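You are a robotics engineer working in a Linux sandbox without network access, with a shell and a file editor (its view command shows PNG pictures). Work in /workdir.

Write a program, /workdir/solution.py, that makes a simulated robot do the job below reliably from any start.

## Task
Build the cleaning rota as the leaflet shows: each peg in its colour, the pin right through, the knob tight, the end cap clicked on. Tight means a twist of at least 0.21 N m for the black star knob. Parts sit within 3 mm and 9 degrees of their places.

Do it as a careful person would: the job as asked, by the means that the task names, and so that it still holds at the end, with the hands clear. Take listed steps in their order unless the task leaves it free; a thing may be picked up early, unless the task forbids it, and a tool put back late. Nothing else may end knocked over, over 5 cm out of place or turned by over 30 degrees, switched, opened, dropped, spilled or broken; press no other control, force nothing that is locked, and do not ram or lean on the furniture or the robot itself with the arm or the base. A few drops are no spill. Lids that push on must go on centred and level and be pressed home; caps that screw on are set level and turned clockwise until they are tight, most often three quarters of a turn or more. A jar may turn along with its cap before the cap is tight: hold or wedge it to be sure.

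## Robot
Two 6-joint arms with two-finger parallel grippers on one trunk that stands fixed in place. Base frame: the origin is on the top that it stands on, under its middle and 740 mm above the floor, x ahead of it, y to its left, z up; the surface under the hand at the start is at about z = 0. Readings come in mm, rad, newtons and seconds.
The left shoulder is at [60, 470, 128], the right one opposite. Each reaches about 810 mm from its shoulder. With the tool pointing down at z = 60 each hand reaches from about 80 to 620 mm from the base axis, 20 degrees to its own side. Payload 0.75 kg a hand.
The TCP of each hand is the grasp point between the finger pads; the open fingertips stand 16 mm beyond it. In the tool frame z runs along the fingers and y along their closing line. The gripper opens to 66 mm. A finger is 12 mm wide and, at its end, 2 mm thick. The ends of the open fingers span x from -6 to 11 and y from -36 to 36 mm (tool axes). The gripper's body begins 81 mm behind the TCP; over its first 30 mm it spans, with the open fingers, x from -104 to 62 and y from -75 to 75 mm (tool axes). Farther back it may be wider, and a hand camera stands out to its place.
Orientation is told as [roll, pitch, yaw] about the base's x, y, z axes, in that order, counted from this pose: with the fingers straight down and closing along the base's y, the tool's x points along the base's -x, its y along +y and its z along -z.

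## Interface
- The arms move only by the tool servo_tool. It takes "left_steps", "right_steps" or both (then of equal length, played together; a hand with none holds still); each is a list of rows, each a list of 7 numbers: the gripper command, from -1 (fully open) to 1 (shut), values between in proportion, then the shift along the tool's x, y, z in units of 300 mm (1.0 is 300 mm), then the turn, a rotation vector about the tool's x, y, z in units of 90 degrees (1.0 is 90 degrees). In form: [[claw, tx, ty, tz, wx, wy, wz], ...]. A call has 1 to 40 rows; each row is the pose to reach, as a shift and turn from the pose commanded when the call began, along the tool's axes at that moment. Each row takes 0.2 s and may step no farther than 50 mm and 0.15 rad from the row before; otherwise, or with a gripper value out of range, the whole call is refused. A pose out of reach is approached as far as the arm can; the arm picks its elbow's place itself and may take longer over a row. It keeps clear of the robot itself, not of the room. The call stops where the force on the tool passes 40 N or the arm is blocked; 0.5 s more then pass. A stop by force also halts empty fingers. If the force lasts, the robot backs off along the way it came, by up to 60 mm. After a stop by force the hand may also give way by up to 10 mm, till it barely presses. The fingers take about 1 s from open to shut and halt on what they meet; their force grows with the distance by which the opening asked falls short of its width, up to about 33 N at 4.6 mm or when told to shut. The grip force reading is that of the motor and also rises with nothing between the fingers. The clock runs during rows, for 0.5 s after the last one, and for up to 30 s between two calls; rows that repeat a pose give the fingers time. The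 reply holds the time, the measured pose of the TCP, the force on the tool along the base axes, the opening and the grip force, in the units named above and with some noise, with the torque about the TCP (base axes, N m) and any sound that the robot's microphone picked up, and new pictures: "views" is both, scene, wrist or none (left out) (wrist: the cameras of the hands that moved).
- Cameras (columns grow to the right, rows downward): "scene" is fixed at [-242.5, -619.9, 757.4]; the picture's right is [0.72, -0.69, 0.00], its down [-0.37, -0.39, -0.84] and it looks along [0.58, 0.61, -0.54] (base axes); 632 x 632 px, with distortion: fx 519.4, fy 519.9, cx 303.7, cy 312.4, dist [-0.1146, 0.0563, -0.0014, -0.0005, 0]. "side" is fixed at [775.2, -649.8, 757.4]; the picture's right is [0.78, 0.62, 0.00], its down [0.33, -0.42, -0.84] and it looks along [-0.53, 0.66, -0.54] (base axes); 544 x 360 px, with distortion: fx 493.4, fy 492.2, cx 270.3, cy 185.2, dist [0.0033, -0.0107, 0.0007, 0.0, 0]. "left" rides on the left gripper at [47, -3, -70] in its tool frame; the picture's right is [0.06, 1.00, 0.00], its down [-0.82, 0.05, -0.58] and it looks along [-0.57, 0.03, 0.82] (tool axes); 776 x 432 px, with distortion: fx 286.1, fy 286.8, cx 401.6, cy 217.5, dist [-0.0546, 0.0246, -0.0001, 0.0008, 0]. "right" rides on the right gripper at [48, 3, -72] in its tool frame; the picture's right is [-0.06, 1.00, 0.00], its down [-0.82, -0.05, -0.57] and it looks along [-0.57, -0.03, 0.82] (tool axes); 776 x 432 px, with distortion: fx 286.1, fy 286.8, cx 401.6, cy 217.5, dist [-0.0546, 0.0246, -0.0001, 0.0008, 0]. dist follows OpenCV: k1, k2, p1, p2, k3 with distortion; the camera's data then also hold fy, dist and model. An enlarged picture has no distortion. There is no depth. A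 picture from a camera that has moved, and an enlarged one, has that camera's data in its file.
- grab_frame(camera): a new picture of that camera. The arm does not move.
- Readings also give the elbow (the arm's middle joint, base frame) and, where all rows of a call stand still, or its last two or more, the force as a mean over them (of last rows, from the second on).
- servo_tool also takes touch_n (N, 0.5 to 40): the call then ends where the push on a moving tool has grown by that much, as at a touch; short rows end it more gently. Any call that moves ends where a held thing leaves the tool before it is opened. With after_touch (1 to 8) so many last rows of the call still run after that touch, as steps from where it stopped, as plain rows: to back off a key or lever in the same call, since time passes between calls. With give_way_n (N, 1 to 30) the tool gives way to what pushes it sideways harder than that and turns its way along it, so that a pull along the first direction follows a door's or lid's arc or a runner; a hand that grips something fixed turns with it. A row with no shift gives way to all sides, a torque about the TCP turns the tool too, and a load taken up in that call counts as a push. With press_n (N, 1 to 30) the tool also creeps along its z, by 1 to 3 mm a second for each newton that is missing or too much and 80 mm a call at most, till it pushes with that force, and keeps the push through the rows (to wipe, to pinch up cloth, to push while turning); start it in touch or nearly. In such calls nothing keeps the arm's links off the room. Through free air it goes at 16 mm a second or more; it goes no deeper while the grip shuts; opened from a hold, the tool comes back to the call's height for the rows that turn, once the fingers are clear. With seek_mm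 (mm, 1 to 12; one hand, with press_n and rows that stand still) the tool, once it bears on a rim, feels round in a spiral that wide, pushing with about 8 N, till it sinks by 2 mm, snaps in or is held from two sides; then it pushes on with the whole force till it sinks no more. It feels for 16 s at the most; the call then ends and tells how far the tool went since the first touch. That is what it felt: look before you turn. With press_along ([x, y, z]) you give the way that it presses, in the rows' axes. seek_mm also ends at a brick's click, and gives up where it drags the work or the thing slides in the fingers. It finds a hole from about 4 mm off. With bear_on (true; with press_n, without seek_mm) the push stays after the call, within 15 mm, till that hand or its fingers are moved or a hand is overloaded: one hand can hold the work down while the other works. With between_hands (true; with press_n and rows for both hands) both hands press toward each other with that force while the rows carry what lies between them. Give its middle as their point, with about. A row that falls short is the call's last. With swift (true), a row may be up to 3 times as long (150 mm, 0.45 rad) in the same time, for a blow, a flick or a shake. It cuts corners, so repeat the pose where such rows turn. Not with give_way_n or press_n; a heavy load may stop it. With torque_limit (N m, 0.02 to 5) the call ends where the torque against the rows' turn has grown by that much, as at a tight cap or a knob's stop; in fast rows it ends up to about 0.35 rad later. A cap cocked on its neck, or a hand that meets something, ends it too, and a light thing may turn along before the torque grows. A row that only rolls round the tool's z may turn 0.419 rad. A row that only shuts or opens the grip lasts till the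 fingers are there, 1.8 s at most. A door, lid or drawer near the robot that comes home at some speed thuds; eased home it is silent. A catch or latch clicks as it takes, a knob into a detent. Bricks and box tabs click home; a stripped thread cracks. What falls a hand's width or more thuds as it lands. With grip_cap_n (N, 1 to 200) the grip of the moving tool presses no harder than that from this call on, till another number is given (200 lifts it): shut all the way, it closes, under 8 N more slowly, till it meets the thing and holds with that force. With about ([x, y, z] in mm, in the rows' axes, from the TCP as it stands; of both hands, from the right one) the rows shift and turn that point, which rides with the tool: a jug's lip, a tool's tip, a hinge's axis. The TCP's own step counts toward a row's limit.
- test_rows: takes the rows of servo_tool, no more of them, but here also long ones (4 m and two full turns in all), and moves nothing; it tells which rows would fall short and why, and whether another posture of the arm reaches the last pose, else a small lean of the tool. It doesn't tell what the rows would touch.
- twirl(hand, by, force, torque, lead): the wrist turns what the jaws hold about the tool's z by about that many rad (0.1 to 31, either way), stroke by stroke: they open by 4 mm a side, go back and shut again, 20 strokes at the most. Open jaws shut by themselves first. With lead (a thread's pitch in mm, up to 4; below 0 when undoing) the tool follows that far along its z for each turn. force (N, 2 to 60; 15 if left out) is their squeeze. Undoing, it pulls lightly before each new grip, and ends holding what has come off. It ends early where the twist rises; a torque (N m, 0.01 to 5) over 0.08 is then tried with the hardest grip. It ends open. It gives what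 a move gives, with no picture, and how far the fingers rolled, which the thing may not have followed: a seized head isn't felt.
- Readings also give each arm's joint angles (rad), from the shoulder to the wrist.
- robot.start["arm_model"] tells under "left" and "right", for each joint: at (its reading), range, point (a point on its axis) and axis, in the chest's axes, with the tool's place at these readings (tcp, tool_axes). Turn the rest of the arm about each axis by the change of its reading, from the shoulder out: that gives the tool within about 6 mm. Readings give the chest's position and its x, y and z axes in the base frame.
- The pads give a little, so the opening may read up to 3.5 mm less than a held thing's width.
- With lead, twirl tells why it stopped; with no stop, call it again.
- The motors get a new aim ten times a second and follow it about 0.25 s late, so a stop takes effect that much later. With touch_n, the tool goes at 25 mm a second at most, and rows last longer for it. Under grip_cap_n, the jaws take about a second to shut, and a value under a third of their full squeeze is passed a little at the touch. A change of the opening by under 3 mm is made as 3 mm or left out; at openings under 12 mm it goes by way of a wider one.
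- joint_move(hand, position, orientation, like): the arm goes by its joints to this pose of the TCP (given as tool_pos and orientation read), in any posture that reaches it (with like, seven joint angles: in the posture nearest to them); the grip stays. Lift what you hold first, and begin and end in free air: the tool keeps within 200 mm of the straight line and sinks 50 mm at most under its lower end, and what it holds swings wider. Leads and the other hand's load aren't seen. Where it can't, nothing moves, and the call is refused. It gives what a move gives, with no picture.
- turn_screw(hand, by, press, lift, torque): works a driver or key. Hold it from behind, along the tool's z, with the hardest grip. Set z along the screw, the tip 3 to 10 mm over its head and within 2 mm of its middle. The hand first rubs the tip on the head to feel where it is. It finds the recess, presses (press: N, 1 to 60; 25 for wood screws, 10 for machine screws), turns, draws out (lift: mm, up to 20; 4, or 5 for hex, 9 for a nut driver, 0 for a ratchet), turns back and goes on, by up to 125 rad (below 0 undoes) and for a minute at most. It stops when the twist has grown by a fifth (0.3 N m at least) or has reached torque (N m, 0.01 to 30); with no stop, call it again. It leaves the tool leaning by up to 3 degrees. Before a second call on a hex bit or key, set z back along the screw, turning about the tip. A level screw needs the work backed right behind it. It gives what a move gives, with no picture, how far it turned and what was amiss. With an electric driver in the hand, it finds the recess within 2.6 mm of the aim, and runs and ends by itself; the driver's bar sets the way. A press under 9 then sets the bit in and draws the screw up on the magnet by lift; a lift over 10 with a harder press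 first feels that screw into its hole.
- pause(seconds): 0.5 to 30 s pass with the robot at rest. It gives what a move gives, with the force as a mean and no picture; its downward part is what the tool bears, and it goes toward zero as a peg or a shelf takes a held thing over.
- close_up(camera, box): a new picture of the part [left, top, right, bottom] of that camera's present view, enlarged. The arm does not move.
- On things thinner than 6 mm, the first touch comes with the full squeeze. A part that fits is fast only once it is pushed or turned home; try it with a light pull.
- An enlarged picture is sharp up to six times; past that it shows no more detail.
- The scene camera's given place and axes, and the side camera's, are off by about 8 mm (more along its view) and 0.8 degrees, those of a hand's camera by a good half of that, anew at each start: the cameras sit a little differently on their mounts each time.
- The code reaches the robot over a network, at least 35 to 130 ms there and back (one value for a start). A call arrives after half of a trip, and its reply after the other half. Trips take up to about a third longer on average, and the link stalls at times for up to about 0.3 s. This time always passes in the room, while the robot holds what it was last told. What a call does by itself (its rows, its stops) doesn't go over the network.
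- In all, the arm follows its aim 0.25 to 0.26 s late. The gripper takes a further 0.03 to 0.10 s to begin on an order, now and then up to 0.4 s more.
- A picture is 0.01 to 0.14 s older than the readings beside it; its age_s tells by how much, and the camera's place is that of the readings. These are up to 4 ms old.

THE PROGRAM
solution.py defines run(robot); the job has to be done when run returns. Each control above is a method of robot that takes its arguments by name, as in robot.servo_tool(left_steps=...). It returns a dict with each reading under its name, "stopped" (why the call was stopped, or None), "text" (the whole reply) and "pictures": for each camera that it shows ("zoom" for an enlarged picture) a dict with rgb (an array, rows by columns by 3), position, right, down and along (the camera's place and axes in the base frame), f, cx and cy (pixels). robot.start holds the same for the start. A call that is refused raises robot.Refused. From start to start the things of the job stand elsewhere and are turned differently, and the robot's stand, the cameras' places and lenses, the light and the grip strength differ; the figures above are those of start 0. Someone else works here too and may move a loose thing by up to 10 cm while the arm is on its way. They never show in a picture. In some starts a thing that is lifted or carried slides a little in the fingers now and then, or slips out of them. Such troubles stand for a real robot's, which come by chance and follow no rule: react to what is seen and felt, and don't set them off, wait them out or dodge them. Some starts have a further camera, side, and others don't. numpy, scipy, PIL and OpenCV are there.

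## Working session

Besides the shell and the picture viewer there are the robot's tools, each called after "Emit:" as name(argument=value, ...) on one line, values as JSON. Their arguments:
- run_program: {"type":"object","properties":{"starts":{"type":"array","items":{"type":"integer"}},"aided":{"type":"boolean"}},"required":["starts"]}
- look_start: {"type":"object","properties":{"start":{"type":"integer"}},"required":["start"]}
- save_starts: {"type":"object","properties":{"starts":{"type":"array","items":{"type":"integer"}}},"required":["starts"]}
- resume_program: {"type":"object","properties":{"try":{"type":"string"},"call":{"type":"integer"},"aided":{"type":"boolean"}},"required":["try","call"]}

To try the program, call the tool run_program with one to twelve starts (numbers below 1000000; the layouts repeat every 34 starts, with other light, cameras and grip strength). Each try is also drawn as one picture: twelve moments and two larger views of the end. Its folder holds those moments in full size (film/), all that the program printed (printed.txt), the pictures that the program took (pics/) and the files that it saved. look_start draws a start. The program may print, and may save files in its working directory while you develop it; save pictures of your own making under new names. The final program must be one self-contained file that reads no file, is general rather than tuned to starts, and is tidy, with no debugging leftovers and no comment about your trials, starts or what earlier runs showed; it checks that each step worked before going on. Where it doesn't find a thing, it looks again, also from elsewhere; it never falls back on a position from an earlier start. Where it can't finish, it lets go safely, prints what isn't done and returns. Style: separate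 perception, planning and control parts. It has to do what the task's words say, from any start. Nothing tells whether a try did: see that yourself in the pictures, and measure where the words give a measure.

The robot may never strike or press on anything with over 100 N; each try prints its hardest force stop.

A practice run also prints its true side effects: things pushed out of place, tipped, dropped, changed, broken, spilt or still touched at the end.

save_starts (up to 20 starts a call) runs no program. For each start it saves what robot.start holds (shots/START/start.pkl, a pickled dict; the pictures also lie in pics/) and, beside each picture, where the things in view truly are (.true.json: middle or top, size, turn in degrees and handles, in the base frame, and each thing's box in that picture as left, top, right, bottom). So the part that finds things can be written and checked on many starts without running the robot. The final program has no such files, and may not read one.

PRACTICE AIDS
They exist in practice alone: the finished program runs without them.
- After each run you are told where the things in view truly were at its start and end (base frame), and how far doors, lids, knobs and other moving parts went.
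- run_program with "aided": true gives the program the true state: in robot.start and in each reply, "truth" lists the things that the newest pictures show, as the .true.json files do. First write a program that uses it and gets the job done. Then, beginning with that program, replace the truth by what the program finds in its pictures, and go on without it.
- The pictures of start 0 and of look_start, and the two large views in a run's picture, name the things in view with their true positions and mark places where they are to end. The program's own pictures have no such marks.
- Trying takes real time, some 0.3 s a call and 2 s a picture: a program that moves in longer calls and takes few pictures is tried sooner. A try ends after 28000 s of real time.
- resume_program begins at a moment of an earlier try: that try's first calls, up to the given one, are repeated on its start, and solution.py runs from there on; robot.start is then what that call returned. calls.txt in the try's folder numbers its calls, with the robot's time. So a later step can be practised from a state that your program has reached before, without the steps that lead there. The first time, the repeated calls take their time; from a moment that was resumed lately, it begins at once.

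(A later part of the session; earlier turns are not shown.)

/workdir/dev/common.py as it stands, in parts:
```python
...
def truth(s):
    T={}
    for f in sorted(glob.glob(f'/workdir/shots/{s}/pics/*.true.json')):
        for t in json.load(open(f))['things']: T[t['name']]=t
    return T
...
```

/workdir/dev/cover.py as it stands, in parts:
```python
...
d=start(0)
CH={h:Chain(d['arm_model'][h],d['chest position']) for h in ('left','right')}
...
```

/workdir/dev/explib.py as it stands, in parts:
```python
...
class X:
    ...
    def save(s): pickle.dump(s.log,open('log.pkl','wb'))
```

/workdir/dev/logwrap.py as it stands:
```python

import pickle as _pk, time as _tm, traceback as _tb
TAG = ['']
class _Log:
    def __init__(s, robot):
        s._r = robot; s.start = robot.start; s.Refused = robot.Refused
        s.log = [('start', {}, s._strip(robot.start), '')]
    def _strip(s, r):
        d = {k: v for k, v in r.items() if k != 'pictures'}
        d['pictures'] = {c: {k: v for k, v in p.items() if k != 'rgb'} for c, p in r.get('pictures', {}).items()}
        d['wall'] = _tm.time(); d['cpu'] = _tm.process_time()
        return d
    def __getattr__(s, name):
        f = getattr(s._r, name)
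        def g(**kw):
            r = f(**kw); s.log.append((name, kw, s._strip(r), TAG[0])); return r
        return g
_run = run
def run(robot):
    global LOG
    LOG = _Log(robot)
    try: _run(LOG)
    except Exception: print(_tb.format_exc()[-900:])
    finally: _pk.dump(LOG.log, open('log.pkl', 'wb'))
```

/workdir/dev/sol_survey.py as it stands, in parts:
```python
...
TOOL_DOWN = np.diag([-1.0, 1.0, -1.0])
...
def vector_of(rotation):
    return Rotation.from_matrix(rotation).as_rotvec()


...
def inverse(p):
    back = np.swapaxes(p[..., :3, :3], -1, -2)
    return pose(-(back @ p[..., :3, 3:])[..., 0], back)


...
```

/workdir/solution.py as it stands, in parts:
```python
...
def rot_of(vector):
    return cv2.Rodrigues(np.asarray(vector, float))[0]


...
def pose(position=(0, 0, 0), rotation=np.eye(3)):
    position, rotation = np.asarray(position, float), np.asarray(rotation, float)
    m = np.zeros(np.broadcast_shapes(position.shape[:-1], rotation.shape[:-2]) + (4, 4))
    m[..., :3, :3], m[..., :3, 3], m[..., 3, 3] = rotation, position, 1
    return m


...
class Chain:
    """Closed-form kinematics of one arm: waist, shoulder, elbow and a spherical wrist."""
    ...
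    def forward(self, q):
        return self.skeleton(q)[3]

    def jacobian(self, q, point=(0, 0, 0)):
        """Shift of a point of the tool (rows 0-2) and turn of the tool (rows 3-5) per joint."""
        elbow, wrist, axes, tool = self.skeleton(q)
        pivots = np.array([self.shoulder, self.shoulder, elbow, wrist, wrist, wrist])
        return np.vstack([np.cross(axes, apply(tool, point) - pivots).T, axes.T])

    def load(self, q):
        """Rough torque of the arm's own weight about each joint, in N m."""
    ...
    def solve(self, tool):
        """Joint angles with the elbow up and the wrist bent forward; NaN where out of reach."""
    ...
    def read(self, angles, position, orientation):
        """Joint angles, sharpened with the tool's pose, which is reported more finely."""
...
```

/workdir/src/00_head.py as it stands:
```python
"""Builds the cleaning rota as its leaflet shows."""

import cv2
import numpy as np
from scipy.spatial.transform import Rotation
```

```bash
cd /workdir/dev
python3 -c "
from common import *
t0=None
for s in (0,1,2,3,4,5,8,16,17,19,26,27):
    L=pickle.load(open(f'../runs/005_start{s}/log.pkl','rb'));t0=t0 or L[0][2]['wall'];print(s,round(L[0][2]['wall']-t0),round(L[-1][2]['wall']-t0),end=' | ')
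print()
for s in range(34):
    T=truth(s)
    print(s,'board',T['rota board']['yaw'],'plate',T['title plate']['yaw'],[(n.split()[0],int(t['tilt']),int(t['yaw']),int(t['centre'][2])) for n,t in T.items() if t['tilt']>1])
"
cat > fr.py <<'EOF'
from cover import *
rows=[]
for s in (1,2,3,4,5,8,16,17,19,27):
    L=pickle.load(open(f'../runs/005_start{s}/log.pkl','rb'));st=L[0][2];ch=Chain(st['arm_model']['left'],st['chest position'])
    rd=lambda r:ch.read(r['left_joint angles'],r['left_tool_pos'],r['left_orientation'])
    C=ch.forward(rd(st));qp=rd(st);cp=qp
    for n,kw,r,tag in L[1:]:
        if 'left_steps' not in kw: continue
        w=np.array(kw['left_steps'][-1]);C=C@pose(w[1:4]*300,rot_of(w[4:]*np.pi/2));c=ch.solve(C);q=rd(r)
        tau=ch.jacobian(q).T@np.r_[np.array(r['left_ft_force'])/1e3,r['left_ft_torque']]
        rows.append(dict(s=s,tag=tag,q=q,c=c,dq=q-qp,dc=c-cp,G=ch.load(q),tau=tau,n=len(kw['left_steps'])));qp=q;cp=c
pickle.dump(rows,open('fr.pkl','wb'))
W=np.full((1000,1500,3),255,np.uint8)
for k,s in enumerate((1,2,3,4,5,8,16,17,19,27)):
    R=[r for r in rows if r['s']==s and r['tag']=='fric']
    out=[]
    for j in range(6):
        for h in (R[:28],R[28:]):
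            lag=np.array([r['c'][j]-r['q'][j] for r in h])*1e3;dq=np.array([r['dq'][j] for r in h])*1e3
            a,b=lag[dq>1.5],lag[dq<-1.5]
            if j in (1,2): out.append('G%.1f:%.0f±%.0f'%(np.mean([r['G'][j] for r in h]),(a.mean()+b.mean())/2,(a.mean()-b.mean())/2))
        lag=np.array([r['c'][j]-r['q'][j] for r in R])*1e3;dq=np.array([r['dq'][j] for r in R])*1e3;a,b=lag[dq>1.5],lag[dq<-1.5]
        if j not in (1,2): out.append('%.0f±%.1f'%((a.mean()+b.mean())/2,(a.mean()-b.mean())/2))
        out.append('k%.0f |'%-np.polyfit(np.diff(lag)/1e3,np.diff([r['tau'][j] for r in R]),1)[0])
        if k<4:
            for i,(x,y) in enumerate(zip(dq,lag)): cv2.circle(W,(int(125+250*j+np.clip(x,-15,15)*7),int(125+250*k-y*6)),2,(255,0,0) if i<28 else (0,0,255),-1)
            cv2.line(W,(125+250*j,250*k+10),(125+250*j,250*k+240),(0,0,0));cv2.line(W,(10+250*j,250*k+125),(240+250*j,250*k+125),(0,0,0))
    print(s,*out)
    print('    still',[np.round(r['dq']*1e3,1).tolist() for r in rows if r['s']==s and r['tag']=='still'][::2])
Image.fromarray(W).save('/tmp/a.png')
EOF
python3 fr.py 2>/dev/null
```

```text
0 0 207 | 1 47 244 | 2 5 201 | 3 82 273 | 4 85 281 | 5 82 270 | 8 78 279 | 16 42 241 | 17 0 204 | 19 5 208 | 26 45 246 | 27 40 243 | 
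0 board -89.0 plate -90.0 [('lock', 84, 80, 7)]
1 board -102.0 plate -83.0 [('blue', 180, -31, 20), ('lock', 84, -138, 7)]
2 board -79.0 plate -106.0 [('white', 90, -6, 10), ('lock', 84, -133, 7)]
3 board -78.0 plate -94.0 [('lock', 85, -29, 7)]
4 board -88.0 plate -87.0 [('black', 90, 92, 10)]
5 board -90.0 plate -87.0 [('purple', 90, 111, 10), ('lock', 84, -91, 7)]
6 board -91.0 plate -97.0 [('lock', 84, 154, 7)]
7 board 165.0 plate -96.0 [('white', 90, 179, 10), ('lock', 84, 102, 7)]
8 board -87.0 plate -105.0 [('yellow', 90, 1, 10), ('lock', 84, 77, 7)]
9 board -90.0 plate -82.0 [('lock', 85, -91, 7)]
10 board -85.0 plate -81.0 [('black', 90, -156, 10), ('lock', 84, 152, 7)]
11 board -92.0 plate -87.0 [('lock', 84, -153, 7)]
12 board -90.0 plate -96.0 [('white', 90, -10, 10), ('lock', 84, 10, 7)]
13 board -91.0 plate -80.0 []
14 board -87.0 plate -93.0 [('green', 90, 180, 10), ('lock', 84, -104, 7)]
15 board 102.0 plate -84.0 [('lock', 84, -134, 7)]
16 board -86.0 plate -86.0 [('red', 90, 86, 10), ('blue', 90, -73, 11), ('lock', 84, -101, 7)]
17 board -13.0 plate -80.0 [('yellow', 90, 127, 10), ('lock', 84, -134, 7)]
18 board 100.0 plate -103.0 [('lock', 85, 174, 7)]
19 board 102.0 plate -79.0 [('red', 90, -87, 10), ('blue', 90, -4, 10), ('purple', 90, 92, 11), ('lock', 84, 70, 7)]
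20 board -89.0 plate -94.0 [('red', 90, 76, 10), ('lock', 84, 29, 7)]
21 board -91.0 plate -81.0 [('lock', 84, 33, 7)]
22 board -78.0 plate -89.0 [('lock', 84, 165, 7)]
23 board -90.0 plate -89.0 [('lock', 84, -23, 7)]
24 board -93.0 plate -99.0 [('lock', 84, 72, 7)]
25 board -84.0 plate -86.0 [('yellow', 90, 89, 11), ('lock', 84, 118, 7)]
26 board 59.0 plate -87.0 [('lock', 84, -138, 7)]
27 board -84.0 plate -83.0 [('lock', 38, -172, 24)]
28 board -89.0 plate -90.0 [('red', 90, -99, 11), ('lock', 84, -74, 7)]
29 board 99.0 plate -87.0 [('purple', 90, 85, 10), ('white', 180, 71, 20), ('lock', 85, 72, 7)]
30 board 168.0 plate -71.0 [('lock', 85, 149, 7)]
31 board 1.0 plate -96.0 [('lock', 84, 121, 7)]
32 board -89.0 plate -86.0 [('lock', 84, -99, 7)]
33 board -100.0 plate -83.0 [('lock', 85, -131, 7)]
305.87441867537734 299.9089361789675 199.71306917675668 0.1960686844080181 [-1.  1.  1. -1.  1. -1.] [-0.06 -0.01 -0.1 ] [ 0. -0.  0.  0. -0. -0.]
305.8833274305744 300.07035841615544 199.71364500203785 0.19576763491901777 [1. 1. 1. 1. 1. 1.] [0.04 0.03 0.09] [ 0.  0.  0. -0. -0.  0.]
1 1±2.3 k29 | G5.3:-6±9 G5.8:-8±11 k50 | G3.8:1±6 G4.4:2±7 k252 | -9±1.8 k14 | -2±3.1 k114 | 3±3.3 k4 |
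    still [[-0.0, -0.1, -0.1, 0.0, 0.1, 0.0], [-0.5, 0.5, -1.0, 1.0, 0.5, -0.3]]
2 0±2.2 k12 | G4.8:5±8 G9.1:-7±14 k34 | G4.1:-6±6 G4.3:-1±1 k256 | -1±2.7 k19 | 2±1.0 k198 | -0±2.7 k1 |
    still [[-0.1, -0.4, -0.0, -0.1, -0.1, -0.0], [0.1, -0.4, -0.2, 0.0, 0.2, 0.0]]
3 1±1.5 k30 | G3.3:-1±9 G5.9:-7±11 k38 | G3.9:-2±6 G4.1:-0±6 k242 | -8±0.9 k5 | -1±2.1 k39 | 3±1.0 k-0 |
    still [[-0.0, -0.1, 0.2, -0.0, 0.1, -0.0], [-0.0, -0.7, 0.9, -0.0, -0.3, -0.0]]
4 0±1.9 k22 | G3.9:7±7 G8.5:-5±16 k36 | G3.9:-5±8 G4.2:-2±5 k184 | -3±2.2 k22 | 2±1.8 k89 | 1±2.2 k1 |
    still [[-0.1, 0.7, -0.2, -0.0, 0.2, -0.0], [0.1, -0.2, 1.4, 0.1, -0.7, 0.1]]
5 0±2.2 k14 | G3.7:1±7 G6.7:-7±10 k78 | G4.2:-3±6 G4.2:2±6 k146 | -4±1.0 k2 | 0±2.7 k49 | 2±1.3 k1 |
    still [[0.2, -0.2, -0.3, -0.1, -0.3, -0.3], [0.1, 0.3, -0.7, 0.0, 0.2, 0.0]]
8 -0±1.5 k8 | G3.1:-3±8 G7.3:-11±14 k16 | G4.0:-1±7 G4.3:0±7 k232 | -6±1.5 k14 | -2±0.6 k134 | 2±1.9 k1 |
    still [[0.1, -0.1, 0.1, 0.0, 0.1, 0.0], [-0.0, -0.7, 0.7, -0.0, -0.1, -0.0]]
16 -1±1.5 k7 | G5.2:5±11 G8.7:-4±14 k42 | G3.8:nan±nan G4.4:-4±6 k158 | 1±0.9 k0 | 1±0.8 k82 | -0±1.9 k-0 |
    still [[-0.0, -0.6, 0.5, 0.0, -0.2, -0.0], [0.0, -0.1, -0.1, -0.0, 0.1, -0.0]]
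17 -0±2.2 k-6 | G2.7:6±5 G7.5:-4±12 k50 | G4.1:-6±6 G4.2:-0±8 k242 | -0±2.5 k13 | 0±2.1 k89 | -1±1.5 k2 |
    still [[-0.0, 0.3, -1.4, 0.0, 0.2, -0.0], [0.3, 0.6, -1.1, -0.2, 0.4, -0.7]]
19 1±2.2 k1 | G3.2:6±7 G5.9:-0±8 k30 | G3.9:-5±6 G4.1:-4±6 k224 | -4±1.5 k28 | 3±1.8 k48 | -0±2.3 k2 |
    still [[-0.0, -0.8, 0.4, -0.0, -0.1, 0.0], [0.1, -0.2, 0.1, 0.0, 0.2, 0.0]]
27 -1±3.1 k40 | G3.6:4±7 G7.5:-3±13 k59 | G4.3:-5±8 G4.2:-1±9 k188 | -3±2.2 k9 | 0±1.3 k45 | -0±1.5 k1 |
    still [[0.1, -0.5, -1.1, -0.1, -0.9, -0.3], [-0.4, -1.1, 0.2, 1.0, -0.6, -0.2]]
```

View /tmp/a.png

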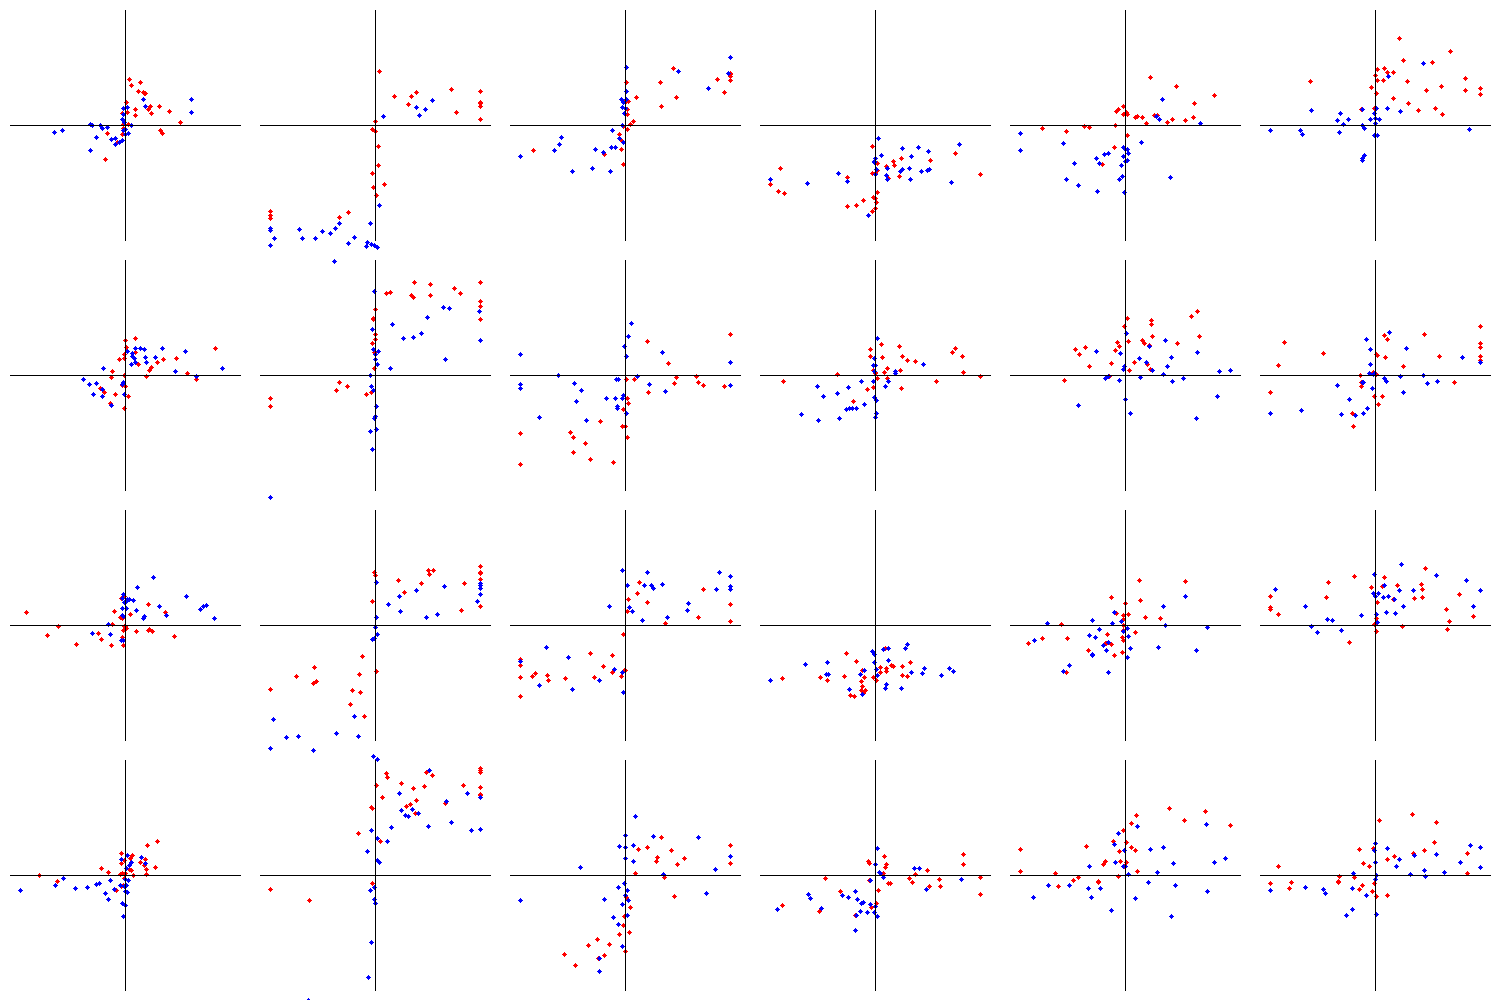

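```bash
cd /workdir/dev; sed -i 's/;print(c.upper,c.fore.*$//' cover.py; cat > fr2.py <<'EOF'
from cover import *
rows=pickle.load(open('fr.pkl','rb'));R=[r for r in rows if r['tag']=='fric']
dq=np.array([r['dq'] for r in R])*1e3;q=np.array([r['q'] for r in R])*1e3
for j in range(6): print(j,np.histogram(np.abs(dq[:,j]),np.arange(0,7,0.25))[0])
for s in (3,):
  for r in [r for r in R if r['s']==s][:28]: print(r['n'],' '.join('%5.1f>%5.1f [%5.1f] |'%(r['dc'][j]*1e3,r['dq'][j]*1e3,(r['c'][j]-r['q'][j])*1e3) for j in range(6)),np.round(r['tau'],1))
res=[]
for s in (1,2,3,4,5,8,16,17,19,27):
  for h in (slice(0,28),slice(28,56)):
    H=[r for r in R if r['s']==s][h];lag=np.array([r['c']-r['q'] for r in H])*1e3;tau=np.array([r['tau'] for r in H]);d=np.array([r['dq'] for r in H])*1e3
    e=np.full_like(lag,np.nan)
    for j in range(6):
        for m in (d[:,j]>1,d[:,j]<-1):
            if m.sum()>2: e[m,j]=lag[m,j]-lag[m,j].mean()
    res.append(e)
e=np.ma.masked_invalid(np.vstack(res));print(e.std(0));print(np.round(np.ma.corrcoef(e.T),2))
EOF
python3 fr2.py
```

```text
0 [88 80 33 19 15 20 21 14 18 16 13 17 14 16 17  9 10  9  7 10  6  8  3  4  4  6  4]
1 [72 56 31 12  9  7 14 13  6 11  3  9  2  7  6 10  6  3  4  6 10 11  5 12  5  4  8]
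2 [59 55 20 18 19 16 19 11  4  6  7 12 11  8  7  7  9  4  7  6  9  8 10  5  3  6  4]
3 [81 38 25 22 14 19 27 21 14  5 17 14 10 11 12 21  8  4 14  7  9  8  2  5  7  6  8]
4 [53 50 23 19 12 20 23 17 14 23  8 15 17 11 15 11  8  6 14  9 14  6 11  7  6  5 13]
5 [63 33 14  6 12 13 23 27 11  9 11 14 11 13 15 12 13  5  7 11 13 17 12  2  5  2 10]
1  -9.7>-14.1 [  2.2] |  29.2> 17.5 [  8.7] |   5.9>  5.8 [  0.2] |   4.0>  5.1 [ -6.3] |   1.8> -0.1 [  1.5] |   4.6>  1.4 [  7.9] | [-0.1 -0.5 -0.5 -0.1 -0.2 -0. ]
2  -4.0> -1.8 [  0.0] |   7.9>  7.6 [  9.0] |   6.8>  3.2 [  3.8] |   3.3>  4.0 [ -7.0] |   0.7>  0.5 [  1.7] |   9.2> 12.1 [  5.0] | [ 0.  -0.8 -1.   0.  -0.2 -0. ]
1   0.7> -0.4 [  1.0] |   8.5>  8.4 [  9.2] |   7.9> 10.5 [  1.2] |  -2.2>  0.2 [ -9.3] |   7.7>  2.0 [  7.4] |   4.8>  3.2 [  6.5] | [-0.  -0.7 -1.3  0.  -0.5  0. ]
2   6.8>  5.8 [  2.0] |   4.4>  6.7 [  6.9] |   1.4>  0.3 [  2.3] |   0.7> -2.6 [ -6.0] |  -1.0>  2.3 [  4.1] | -13.1> -3.6 [ -2.9] | [-0.  -0.7 -1.   0.1 -0.1  0. ]
1   1.9> -0.5 [  4.4] |   1.8> -0.1 [  8.7] |  14.1> 15.8 [  0.6] |   1.5>  4.0 [ -8.5] |  11.9>  8.7 [  7.3] |  -9.8>-15.7 [  2.9] | [ 0.1 -0.7 -2.   0.1 -1.   0. ]
2   0.8>  7.1 [ -2.0] |  25.5> 24.5 [  9.8] |  21.1> 18.3 [  3.4] |   4.1>  2.4 [ -6.8] |  -1.2>  5.1 [  1.0] |   8.5>  6.8 [  4.6] | [ 0.2 -0.9 -1.5  0.1 -0.3 -0. ]
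1   0.7> -0.3 [ -1.0] |  24.7> 25.6 [  8.8] |  13.7> 11.2 [  6.0] |  -6.1> -4.3 [ -8.5] |  -3.8> -0.2 [ -2.6] |   6.7> 10.7 [  0.6] | [-0.1 -0.7 -1.   0.  -0.2  0. ]
2   3.8>  3.9 [ -1.1] |  11.0> 12.8 [  7.0] |   1.1>  1.7 [  5.3] |  -0.8> -1.8 [ -7.5] |  -3.9> -1.5 [ -5.1] |   9.4>  5.7 [  4.4] | [-0.1 -0.3  0.   0.   0.5  0. ]
1   3.5>  3.3 [ -0.8] |   2.5>  4.2 [  5.4] |   3.7>  2.1 [  7.0] |   5.2>  1.6 [ -3.9] |  -0.8> -2.7 [ -3.1] |   8.5> 10.3 [  2.6] | [ 0.1 -0.7 -1.   0.   0.2 -0. ]
2   1.4>  1.6 [ -1.0] |  39.4> 41.6 [  3.1] | -27.9>-12.8 [ -8.0] |  -6.4> -1.5 [ -8.8] |  -0.9> -2.5 [ -1.6] |   0.9>  3.9 [ -0.3] | [-0.   0.5  2.7  0.   1.6 -0. ]
1   0.8> -0.0 [ -0.2] |  13.1>  7.8 [  8.4] |  -1.6> -1.7 [ -7.9] |  -4.1> -1.9 [-11.0] |  -0.8> -0.3 [ -2.1] |   1.6>  0.2 [  1.1] | [0.  0.6 3.  0.2 1.7 0. ]
2   0.9> -1.5 [  2.2] | -26.1> -8.3 [ -9.4] |  -2.1> -3.0 [ -7.0] |  -1.4> -1.4 [-11.0] |   2.8> -1.2 [  1.9] |   4.7> -0.4 [  6.3] | [ 0.1  0.8 -0.1  0.1 -0.8  0. ]
1   0.5>  3.5 [ -0.8] |  -4.8> -3.3 [-10.9] | -10.6> -8.5 [ -9.0] |   2.2> -4.1 [ -4.8] |  -3.0> -0.2 [ -0.9] |   9.4> 14.1 [  1.5] | [-0.2  1.3  1.1 -0.1 -0.2 -0. ]
2   1.3> -0.6 [  1.2] |  -4.8> -8.6 [ -7.1] | -26.1>-23.1 [-12.0] |   0.8>  4.7 [ -8.6] |   3.6> -2.0 [  4.7] | -13.5>-13.7 [  1.7] | [ 0.2  1.1  1.   0.1 -0.3 -0. ]
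1   1.3>  0.8 [  1.7] | -11.5> -8.7 [ -9.8] |  16.7>  0.5 [  4.2] |   1.4>  0.8 [ -7.9] |  -0.9>  0.1 [  3.7] |   2.5>  0.4 [  3.8] | [-0.2 -0.1 -3.2 -0.1 -2.2 -0. ]
2   5.2>  3.4 [  3.5] |   2.8> -1.7 [ -5.3] | -11.7>  0.1 [ -7.6] |   2.2>  1.6 [ -7.3] |  -4.0> -0.3 [ -0.1] |   1.3> -3.0 [  8.1] | [ 0.1  0.8 -0.1 -0.  -0.7  0. ]
1  -9.3> -3.4 [ -2.4] |  39.2> 26.3 [  7.6] |  -1.6> -0.5 [ -8.6] |   1.2>  1.7 [ -7.8] | -10.4> -8.2 [ -2.3] | -18.8>-15.5 [  4.8] | [ 0.   0.6  2.7 -0.1  1.2  0. ]
2  -1.2> -0.2 [ -3.4] |   3.2>  3.4 [  7.4] | -10.8>-11.0 [ -8.4] |  -1.1> -0.2 [ -8.7] |  -7.2> -5.2 [ -4.2] |  -4.7> -0.1 [  0.2] | [-0.   0.5  2.9  0.   1.7 -0. ]
1  -9.5>-11.1 [ -1.8] |   7.3> 12.3 [  2.4] |  -1.2> -4.9 [ -4.7] |  -3.3> -1.8 [-10.2] | -12.1> -8.4 [ -7.9] | -16.7>-19.2 [  2.6] | [-0.   0.6  2.7  0.1  1.5  0.1]
2  -7.9> -9.5 [ -0.2] |   5.9>  0.1 [  8.3] |  -2.9> -0.1 [ -7.6] |  -5.8> -6.8 [ -9.3] |  -1.0> -9.1 [  0.2] |  10.8>  6.7 [  6.8] | [0.  0.2 1.4 0.1 1.1 0. ]
1  -5.3> -2.0 [ -3.5] |  -4.7> -0.3 [  3.9] | -14.2>-13.2 [ -8.6] |  -2.1> -1.9 [ -9.5] |   0.7> -0.1 [  1.0] |  -7.6>  0.2 [ -1.1] | [0.  0.5 2.  0.2 0.8 0.1]
2  -1.7> -3.7 [ -1.4] | -11.4>  0.2 [ -7.7] | -16.9>-16.7 [ -8.8] | -12.7>-13.3 [ -8.9] |   3.1>  3.0 [  1.2] |  -1.3> -7.0 [  4.6] | [-0.2  1.2  0.5 -0.  -0.6  0. ]
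1  -1.0> -0.3 [ -2.1] |  -5.7> -2.1 [-11.2] | -27.5>-29.7 [ -6.7] |   2.5>  0.7 [ -7.1] |  -0.8>  1.6 [ -1.2] |   8.0>  6.8 [  5.9] | [ 0.2  1.3  1.2  0.  -0.3 -0. ]
2  -8.2> -7.0 [ -3.3] |  -8.6>-11.2 [ -8.6] |  -6.4> -4.4 [ -8.7] |   2.8>  2.6 [ -6.9] | -12.9>-11.8 [ -2.3] |   1.0>  2.6 [  4.3] | [ 0.1  1.1  0.3  0.1 -0.3  0. ]
1   2.9>  0.2 [ -0.6] |  -1.8> -2.2 [ -8.2] | -11.5>-10.9 [ -9.3] |  -7.8> -2.9 [-11.8] | -14.7>-13.8 [ -3.1] |   3.2>  1.1 [  6.4] | [ 0.   1.2  1.1  0.1  0.1 -0. ]
2   0.5>  0.1 [ -0.2] |  -8.5> -3.5 [-13.2] | -13.9>-17.4 [ -5.7] |  -4.8> -7.8 [ -8.8] |  -2.1> -2.0 [ -3.2] |   3.1> 10.4 [ -0.8] | [ 0.   1.6  1.4  0.1 -0.1 -0. ]
1   3.9> -0.1 [  3.8] | -24.0>-26.5 [-10.8] |  -1.1> -1.7 [ -5.1] |  -6.5> -3.5 [-11.8] |  -2.5> -2.7 [ -3.0] |   1.2> -6.6 [  7.0] | [-0.1  0.9 -0.  -0.  -0.4 -0. ]
2   0.8> -0.1 [  4.7] |  -6.0> -1.5 [-15.3] |   3.4> -0.1 [ -1.5] |  -1.2> -1.6 [-11.4] |  -1.9> -0.3 [ -4.6] |   9.6>  7.2 [  9.5] | [-0.2  0.9 -0.2 -0.  -0.6  0. ]
[1.7713830692607662 2.8860571823526953 3.4810049493610364 2.038657097296895 3.1027362919901464 3.1657355226239323]
[[1.0 -0.04 0.01 -0.47 -0.0 0.57]
 [-0.04 1.0 -0.43 -0.14 0.32 -0.03]
 [0.01 -0.43 1.0 -0.01 -0.61 -0.02]
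 [-0.47 -0.14 -0.01 1.0 0.02 -0.37]
 [-0.0 0.32 -0.61 0.02 1.0 -0.03]
 [0.57 -0.03 -0.02 -0.37 -0.03 1.0]]
```

```bash
cd /workdir/dev; cat > fr3.py <<'EOF'
from cover import *
rows=pickle.load(open('fr.pkl','rb'));R=[r for r in rows if r['tag']=='fric'];ch=CH['left']
def vec(q):
    T=ch.forward(q);return np.r_[T[:3,3],Rotation.from_matrix(T[:3,:3]@TOOL_DOWN).as_euler('xyz')*1e3]
C=np.array([vec(r['c']) for r in R]).reshape(20,28,6);A=np.array([vec(r['q']) for r in R]).reshape(20,28,6)
E=C-A;E-=E.mean(1,keepdims=True)
Cj=np.array([r['c'] for r in R]).reshape(20,28,6)*1e3;Ej=Cj-np.array([r['q'] for r in R]).reshape(20,28,6)*1e3;Ej-=Ej.mean(1,keepdims=True)
print('autocorr',[(np.mean(Ej[:,k:]*Ej[:,:-k],(0,1))/np.mean(Ej**2,(0,1))).round(2) for k in (1,2,4)])
for name,X,Y in (('cart',C,E),('joint',Cj,Ej)):
  for j in range(6):
    gs=1/np.linspace(1/30,2,3000)
    P=np.array([np.mean(np.abs((Y[...,j]*np.exp(2j*np.pi*X[...,j]/g)).sum(1))**2)/np.mean((Y[...,j]**2).sum(1)) for g in gs])
    print(name,j,gs[P.argmax()].round(3),P.max().round(2),np.median(P).round(2))
rel=np.array([np.r_[m[:3,3],vector_of(m[:3,:3])*1e3] for m in [inverse(ch.forward(r['c']-r['dc']))@ch.forward(r['c']) for r in R]])
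got=np.array([np.r_[m[:3,3],vector_of(m[:3,:3])*1e3] for m in [inverse(ch.forward(r['q']-r['dq']))@ch.forward(r['q']) for r in R]])
W=np.full((800,1200,3),255,np.uint8)
for j in range(6):
    for x,y in zip(rel[:,j],got[:,j]):
        if abs(x)<19 and abs(y)<19: cv2.circle(W,(int(200+400*(j%3)+x*10),int(200+400*(j//3)-y*10)),2,(0,0,200),-1)
Image.fromarray(W).save('/tmp/a.png')
EOF
python3 fr3.py
```

```text
autocorr [array([0.52, 0.72, 0.66, 0.35, 0.51, 0.3 ]), array([0.23, 0.47, 0.42, 0.19, 0.28, 0.13]), array([-0.1 ,  0.14,  0.07, -0.06,  0.05, -0.02])]
cart 0 25.487 2.16 0.93
cart 1 12.216 2.0 1.03
cart 2 0.748 2.12 0.97
cart 3 2.421 2.1 0.95
cart 4 1.114 2.07 0.99
cart 5 9.723 1.99 0.98
joint 0 0.524 1.89 0.96
joint 1 0.847 2.36 0.95
joint 2 1.479 1.89 0.91
joint 3 0.708 1.78 0.98
joint 4 0.916 1.85 0.94
joint 5 0.846 1.98 0.96
```

View /tmp/a.png

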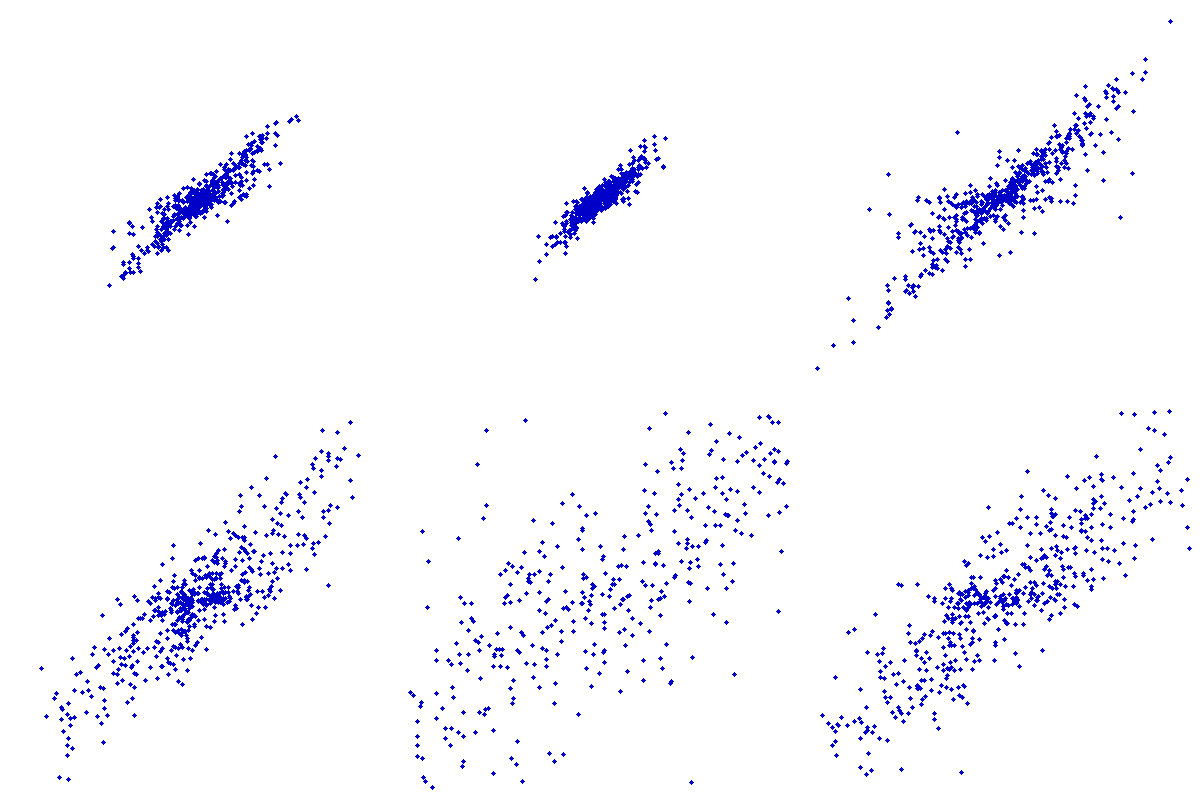

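```bash
cd /workdir/dev; cat >> fr3.py <<'EOF'
print('--- relative')
for j in range(6):
    gs=1/np.linspace(1/30,4,3000);Y=rel[:,j]-got[:,j]
    P=np.array([np.abs((Y*np.exp(2j*np.pi*rel[:,j]/g)).sum())**2/(Y**2).sum() for g in gs]);k=P[60:].argmax()+60
    print(j,gs[k].round(3),P[k].round(1),P[:60:6].round(0))
dc=np.array([r['dc'] for r in R]).reshape(20,28,6)*1e3;dq=np.array([r['dq'] for r in R]).reshape(20,28,6)*1e3
for j in range(6):
    F=np.concatenate([dc[:,1:],dc[:,:-1,j:j+1],Ej[:,:-1,j:j+1],np.tanh(dc[:,1:,j:j+1]/2)],2).reshape(-1,9);y=Ej[:,1:,j].ravel();c=np.linalg.lstsq(F,y,rcond=None)[0];print(j,c,y.std().round(2),(y-F@c).std().round(2))
from fit2 import qest,mk,ik,JI
V=pickle.load(open(f'../runs/004_start5/log.pkl','rb'));st=V[0][2];ch=Chain(st['arm_model']['left'],st['chest position'])
rd=lambda r:ch.read(r['left_joint angles'],r['left_tool_pos'],r['left_orientation'])
Cc=ch.forward(rd(st));qp=cp=rd(st)
for n,kw,r,tag in V[1:]:
    if 'left_steps' not in kw or n!='servo_tool': continue
    w=np.array(kw['left_steps'][-1]);Cc=Cc@pose(w[1:4]*300,rot_of(w[4:]*np.pi/2));c=ch.solve(Cc);q=rd(r)
    if tag=='step0': print(' '.join('%5.1f>%5.1f [%5.1f] |'%((c-cp)[j]*1e3,(q-qp)[j]*1e3,(c-q)[j]*1e3) for j in range(6)))
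    qp,cp=q,c
EOF
python3 fr3.py | sed -n '/--- rel/,$p'
```

```text
--- relative
0 8.874 7.8 [57. 68. 72. 68. 59. 47. 35. 25. 17. 11.]
1 8.874 52.2 [23. 32. 41. 49. 55. 60. 62. 62. 60. 56.]
2 0.726 7.6 [71. 58. 39. 22. 10.  4.  2.  1.  1.  1.]
3 0.374 7.8 [36. 27. 16.  8.  3.  1.  0.  0.  0.  0.]
4 0.675 7.6 [1. 4. 3. 1. 0. 0. 0. 1. 0. 0.]
5 0.855 8.1 [13.  6.  4.  5.  7.  7.  4.  1.  0.  0.]
0 [ 0.05 -0.01 -0.01 -0.03 -0.    0.01 -0.06  0.46  1.72] 2.66 1.68
1 [-0.03  0.18 -0.02  0.03 -0.05 -0.04 -0.08  0.63  2.96] 8.79 3.73
2 [ 0.   -0.03  0.17  0.   -0.01 -0.02 -0.1   0.59  2.34] 6.45 3.14
3 [-0.   -0.01  0.    0.05  0.   -0.   -0.03  0.24  1.73] 2.74 1.95
4 [ 0.02  0.02  0.03  0.01  0.2  -0.03 -0.08  0.44  0.87] 3.6 2.43
5 [-0.04 -0.   -0.01  0.   -0.01  0.17  0.01  0.14  1.05] 3.63 2.72
  3.7> -0.6 [  2.3] |   3.3> -0.2 [ -6.8] |  -3.4>  0.2 [  3.4] |  -0.0>  0.1 [ -0.2] |   0.1>  0.1 [ -3.3] |   3.7>  2.6 [ -1.5] |
  3.7>  2.5 [  3.5] |   3.3> -0.3 [ -3.2] |  -3.4>  0.1 [ -0.1] |  -0.0> -1.2 [  1.1] |   0.1> -0.4 [ -2.8] |   3.7>  2.9 [ -0.8] |
  3.6>  3.8 [  3.3] |   3.3>  0.2 [ -0.1] |  -3.5> -0.3 [ -3.3] |  -0.0> -0.1 [  1.2] |   0.1> -0.2 [ -2.5] |   3.6>  3.9 [ -1.1] |
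  3.6>  2.7 [  4.3] |   3.3>  0.3 [  3.0] |  -3.5> -0.9 [ -5.9] |  -0.0> -0.2 [  1.4] |   0.2>  0.2 [ -2.5] |   3.6>  2.9 [ -0.3] |
  3.6>  4.7 [  3.1] |   3.3> -0.1 [  6.5] |  -3.5> -1.7 [ -7.7] |  -0.0>  0.1 [  1.2] |   0.2>  0.0 [ -2.4] |   3.6>  4.3 [ -1.0] |
  3.6>  3.0 [  3.7] |   3.4>  4.6 [  5.2] |  -3.5> -4.4 [ -6.8] |  -0.0> -0.3 [  1.5] |   0.2> -0.2 [ -2.0] |   3.6>  3.0 [ -0.5] |
  3.5>  3.9 [  3.3] |   3.4>  3.2 [  5.4] |  -3.6> -2.8 [ -7.5] |  -0.0> -0.2 [  1.7] |   0.2> -0.1 [ -1.7] |   3.5>  4.6 [ -1.6] |
  3.5>  3.3 [  3.5] |   3.4>  4.2 [  4.6] |  -3.6> -4.3 [ -6.8] |  -0.0> -0.0 [  1.7] |   0.2> -0.1 [ -1.4] |   3.5>  3.7 [ -1.8] |
 -3.5>  0.0 [ -0.1] |  -3.4>  0.8 [  0.5] |   3.6> -0.8 [ -2.4] |   0.0>  0.3 [  1.4] |  -0.2> -0.1 [ -1.4] |  -3.5> -0.0 [ -5.3] |
 -3.5>  0.0 [ -3.6] |  -3.4> -0.7 [ -2.2] |   3.5>  0.4 [  0.7] |   0.0>  0.0 [  1.4] |  -0.2> -0.2 [ -1.5] |  -3.5> -0.0 [ -8.8] |
 -3.6> -0.8 [ -6.4] |  -3.4>  0.0 [ -5.5] |   3.5> -0.0 [  4.2] |   0.0> -0.0 [  1.5] |  -0.2> -0.0 [ -1.6] |  -3.6> -1.5 [-10.9] |
 -3.6> -4.9 [ -5.0] |  -3.3> -0.7 [ -8.2] |   3.5>  0.3 [  7.5] |   0.0>  0.0 [  1.5] |  -0.2>  0.5 [ -2.3] |  -3.6> -5.0 [ -9.5] |
 -3.6> -2.3 [ -6.4] |  -3.3> -0.4 [-11.1] |   3.5>  3.8 [  7.2] |   0.0>  0.1 [  1.3] |  -0.2> -0.5 [ -2.0] |  -3.6> -2.1 [-10.9] |
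 -3.6> -4.9 [ -5.1] |  -3.3> -3.4 [-11.1] |   3.5>  2.4 [  8.2] |   0.0> -0.5 [  1.9] |  -0.1>  0.3 [ -2.5] |  -3.6> -6.9 [ -7.7] |
 -3.6> -2.5 [ -6.3] |  -3.3> -6.4 [ -8.0] |   3.4>  5.5 [  6.2] |   0.0>  0.1 [  1.8] |  -0.1>  0.3 [ -2.9] |  -3.6> -2.2 [ -9.1] |
 -3.7> -6.8 [ -3.2] |  -3.3> -1.8 [ -9.5] |   3.4>  1.4 [  8.2] |   0.0>  0.4 [  1.4] |  -0.1> -0.9 [ -2.1] |  -3.7> -4.9 [ -7.8] |
 -3.7> -2.2 [ -4.7] |  -3.3> -3.0 [ -9.9] |   3.4>  4.0 [  7.6] |   0.0> -0.1 [  1.6] |  -0.1>  0.1 [ -2.3] |  -3.7> -2.6 [ -8.9] |
 -3.7> -2.5 [ -5.9] |  -3.3> -3.1 [-10.1] |   3.4>  2.3 [  8.7] |   0.0> -0.3 [  1.8] |  -0.1>  0.1 [ -2.5] |  -3.7> -2.2 [-10.5] |
 -3.8> -5.0 [ -4.7] |  -3.3> -3.8 [ -9.5] |   3.3>  5.2 [  6.8] |   0.0>  0.0 [  1.8] |  -0.1> -0.2 [ -2.4] |  -3.8> -5.0 [ -9.2] |
 -3.8> -2.5 [ -6.0] |  -3.3> -3.0 [ -9.8] |   3.3>  4.0 [  6.1] |   0.0>  0.3 [  1.6] |  -0.1>  0.2 [ -2.7] |  -3.8> -2.2 [-10.8] |
  3.8> -0.1 [ -2.1] |   3.3> -0.2 [ -6.3] |  -3.3>  0.6 [  2.2] |  -0.0> -0.1 [  1.6] |   0.1> -1.0 [ -1.6] |   3.8> -0.0 [ -7.0] |
  3.8> -1.0 [  2.6] |   3.3>  0.0 [ -3.1] |  -3.3> -0.6 [ -0.5] |  -0.0>  0.6 [  1.1] |   0.1>  1.2 [ -2.7] |   3.8> -1.6 [ -1.6] |
  3.7>  3.7 [  2.6] |   3.3> -0.3 [  0.6] |  -3.4>  0.2 [ -4.1] |  -0.0> -0.7 [  1.7] |   0.1> -1.5 [ -1.1] |   3.7>  4.0 [ -1.8] |
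  3.7>  0.0 [  6.3] |   3.3> -0.4 [  4.3] |  -3.4> -0.0 [ -7.5] |  -0.0>  2.0 [ -0.3] |   0.1> -2.1 [  1.1] |   3.7> -4.2 [  6.1] |
```

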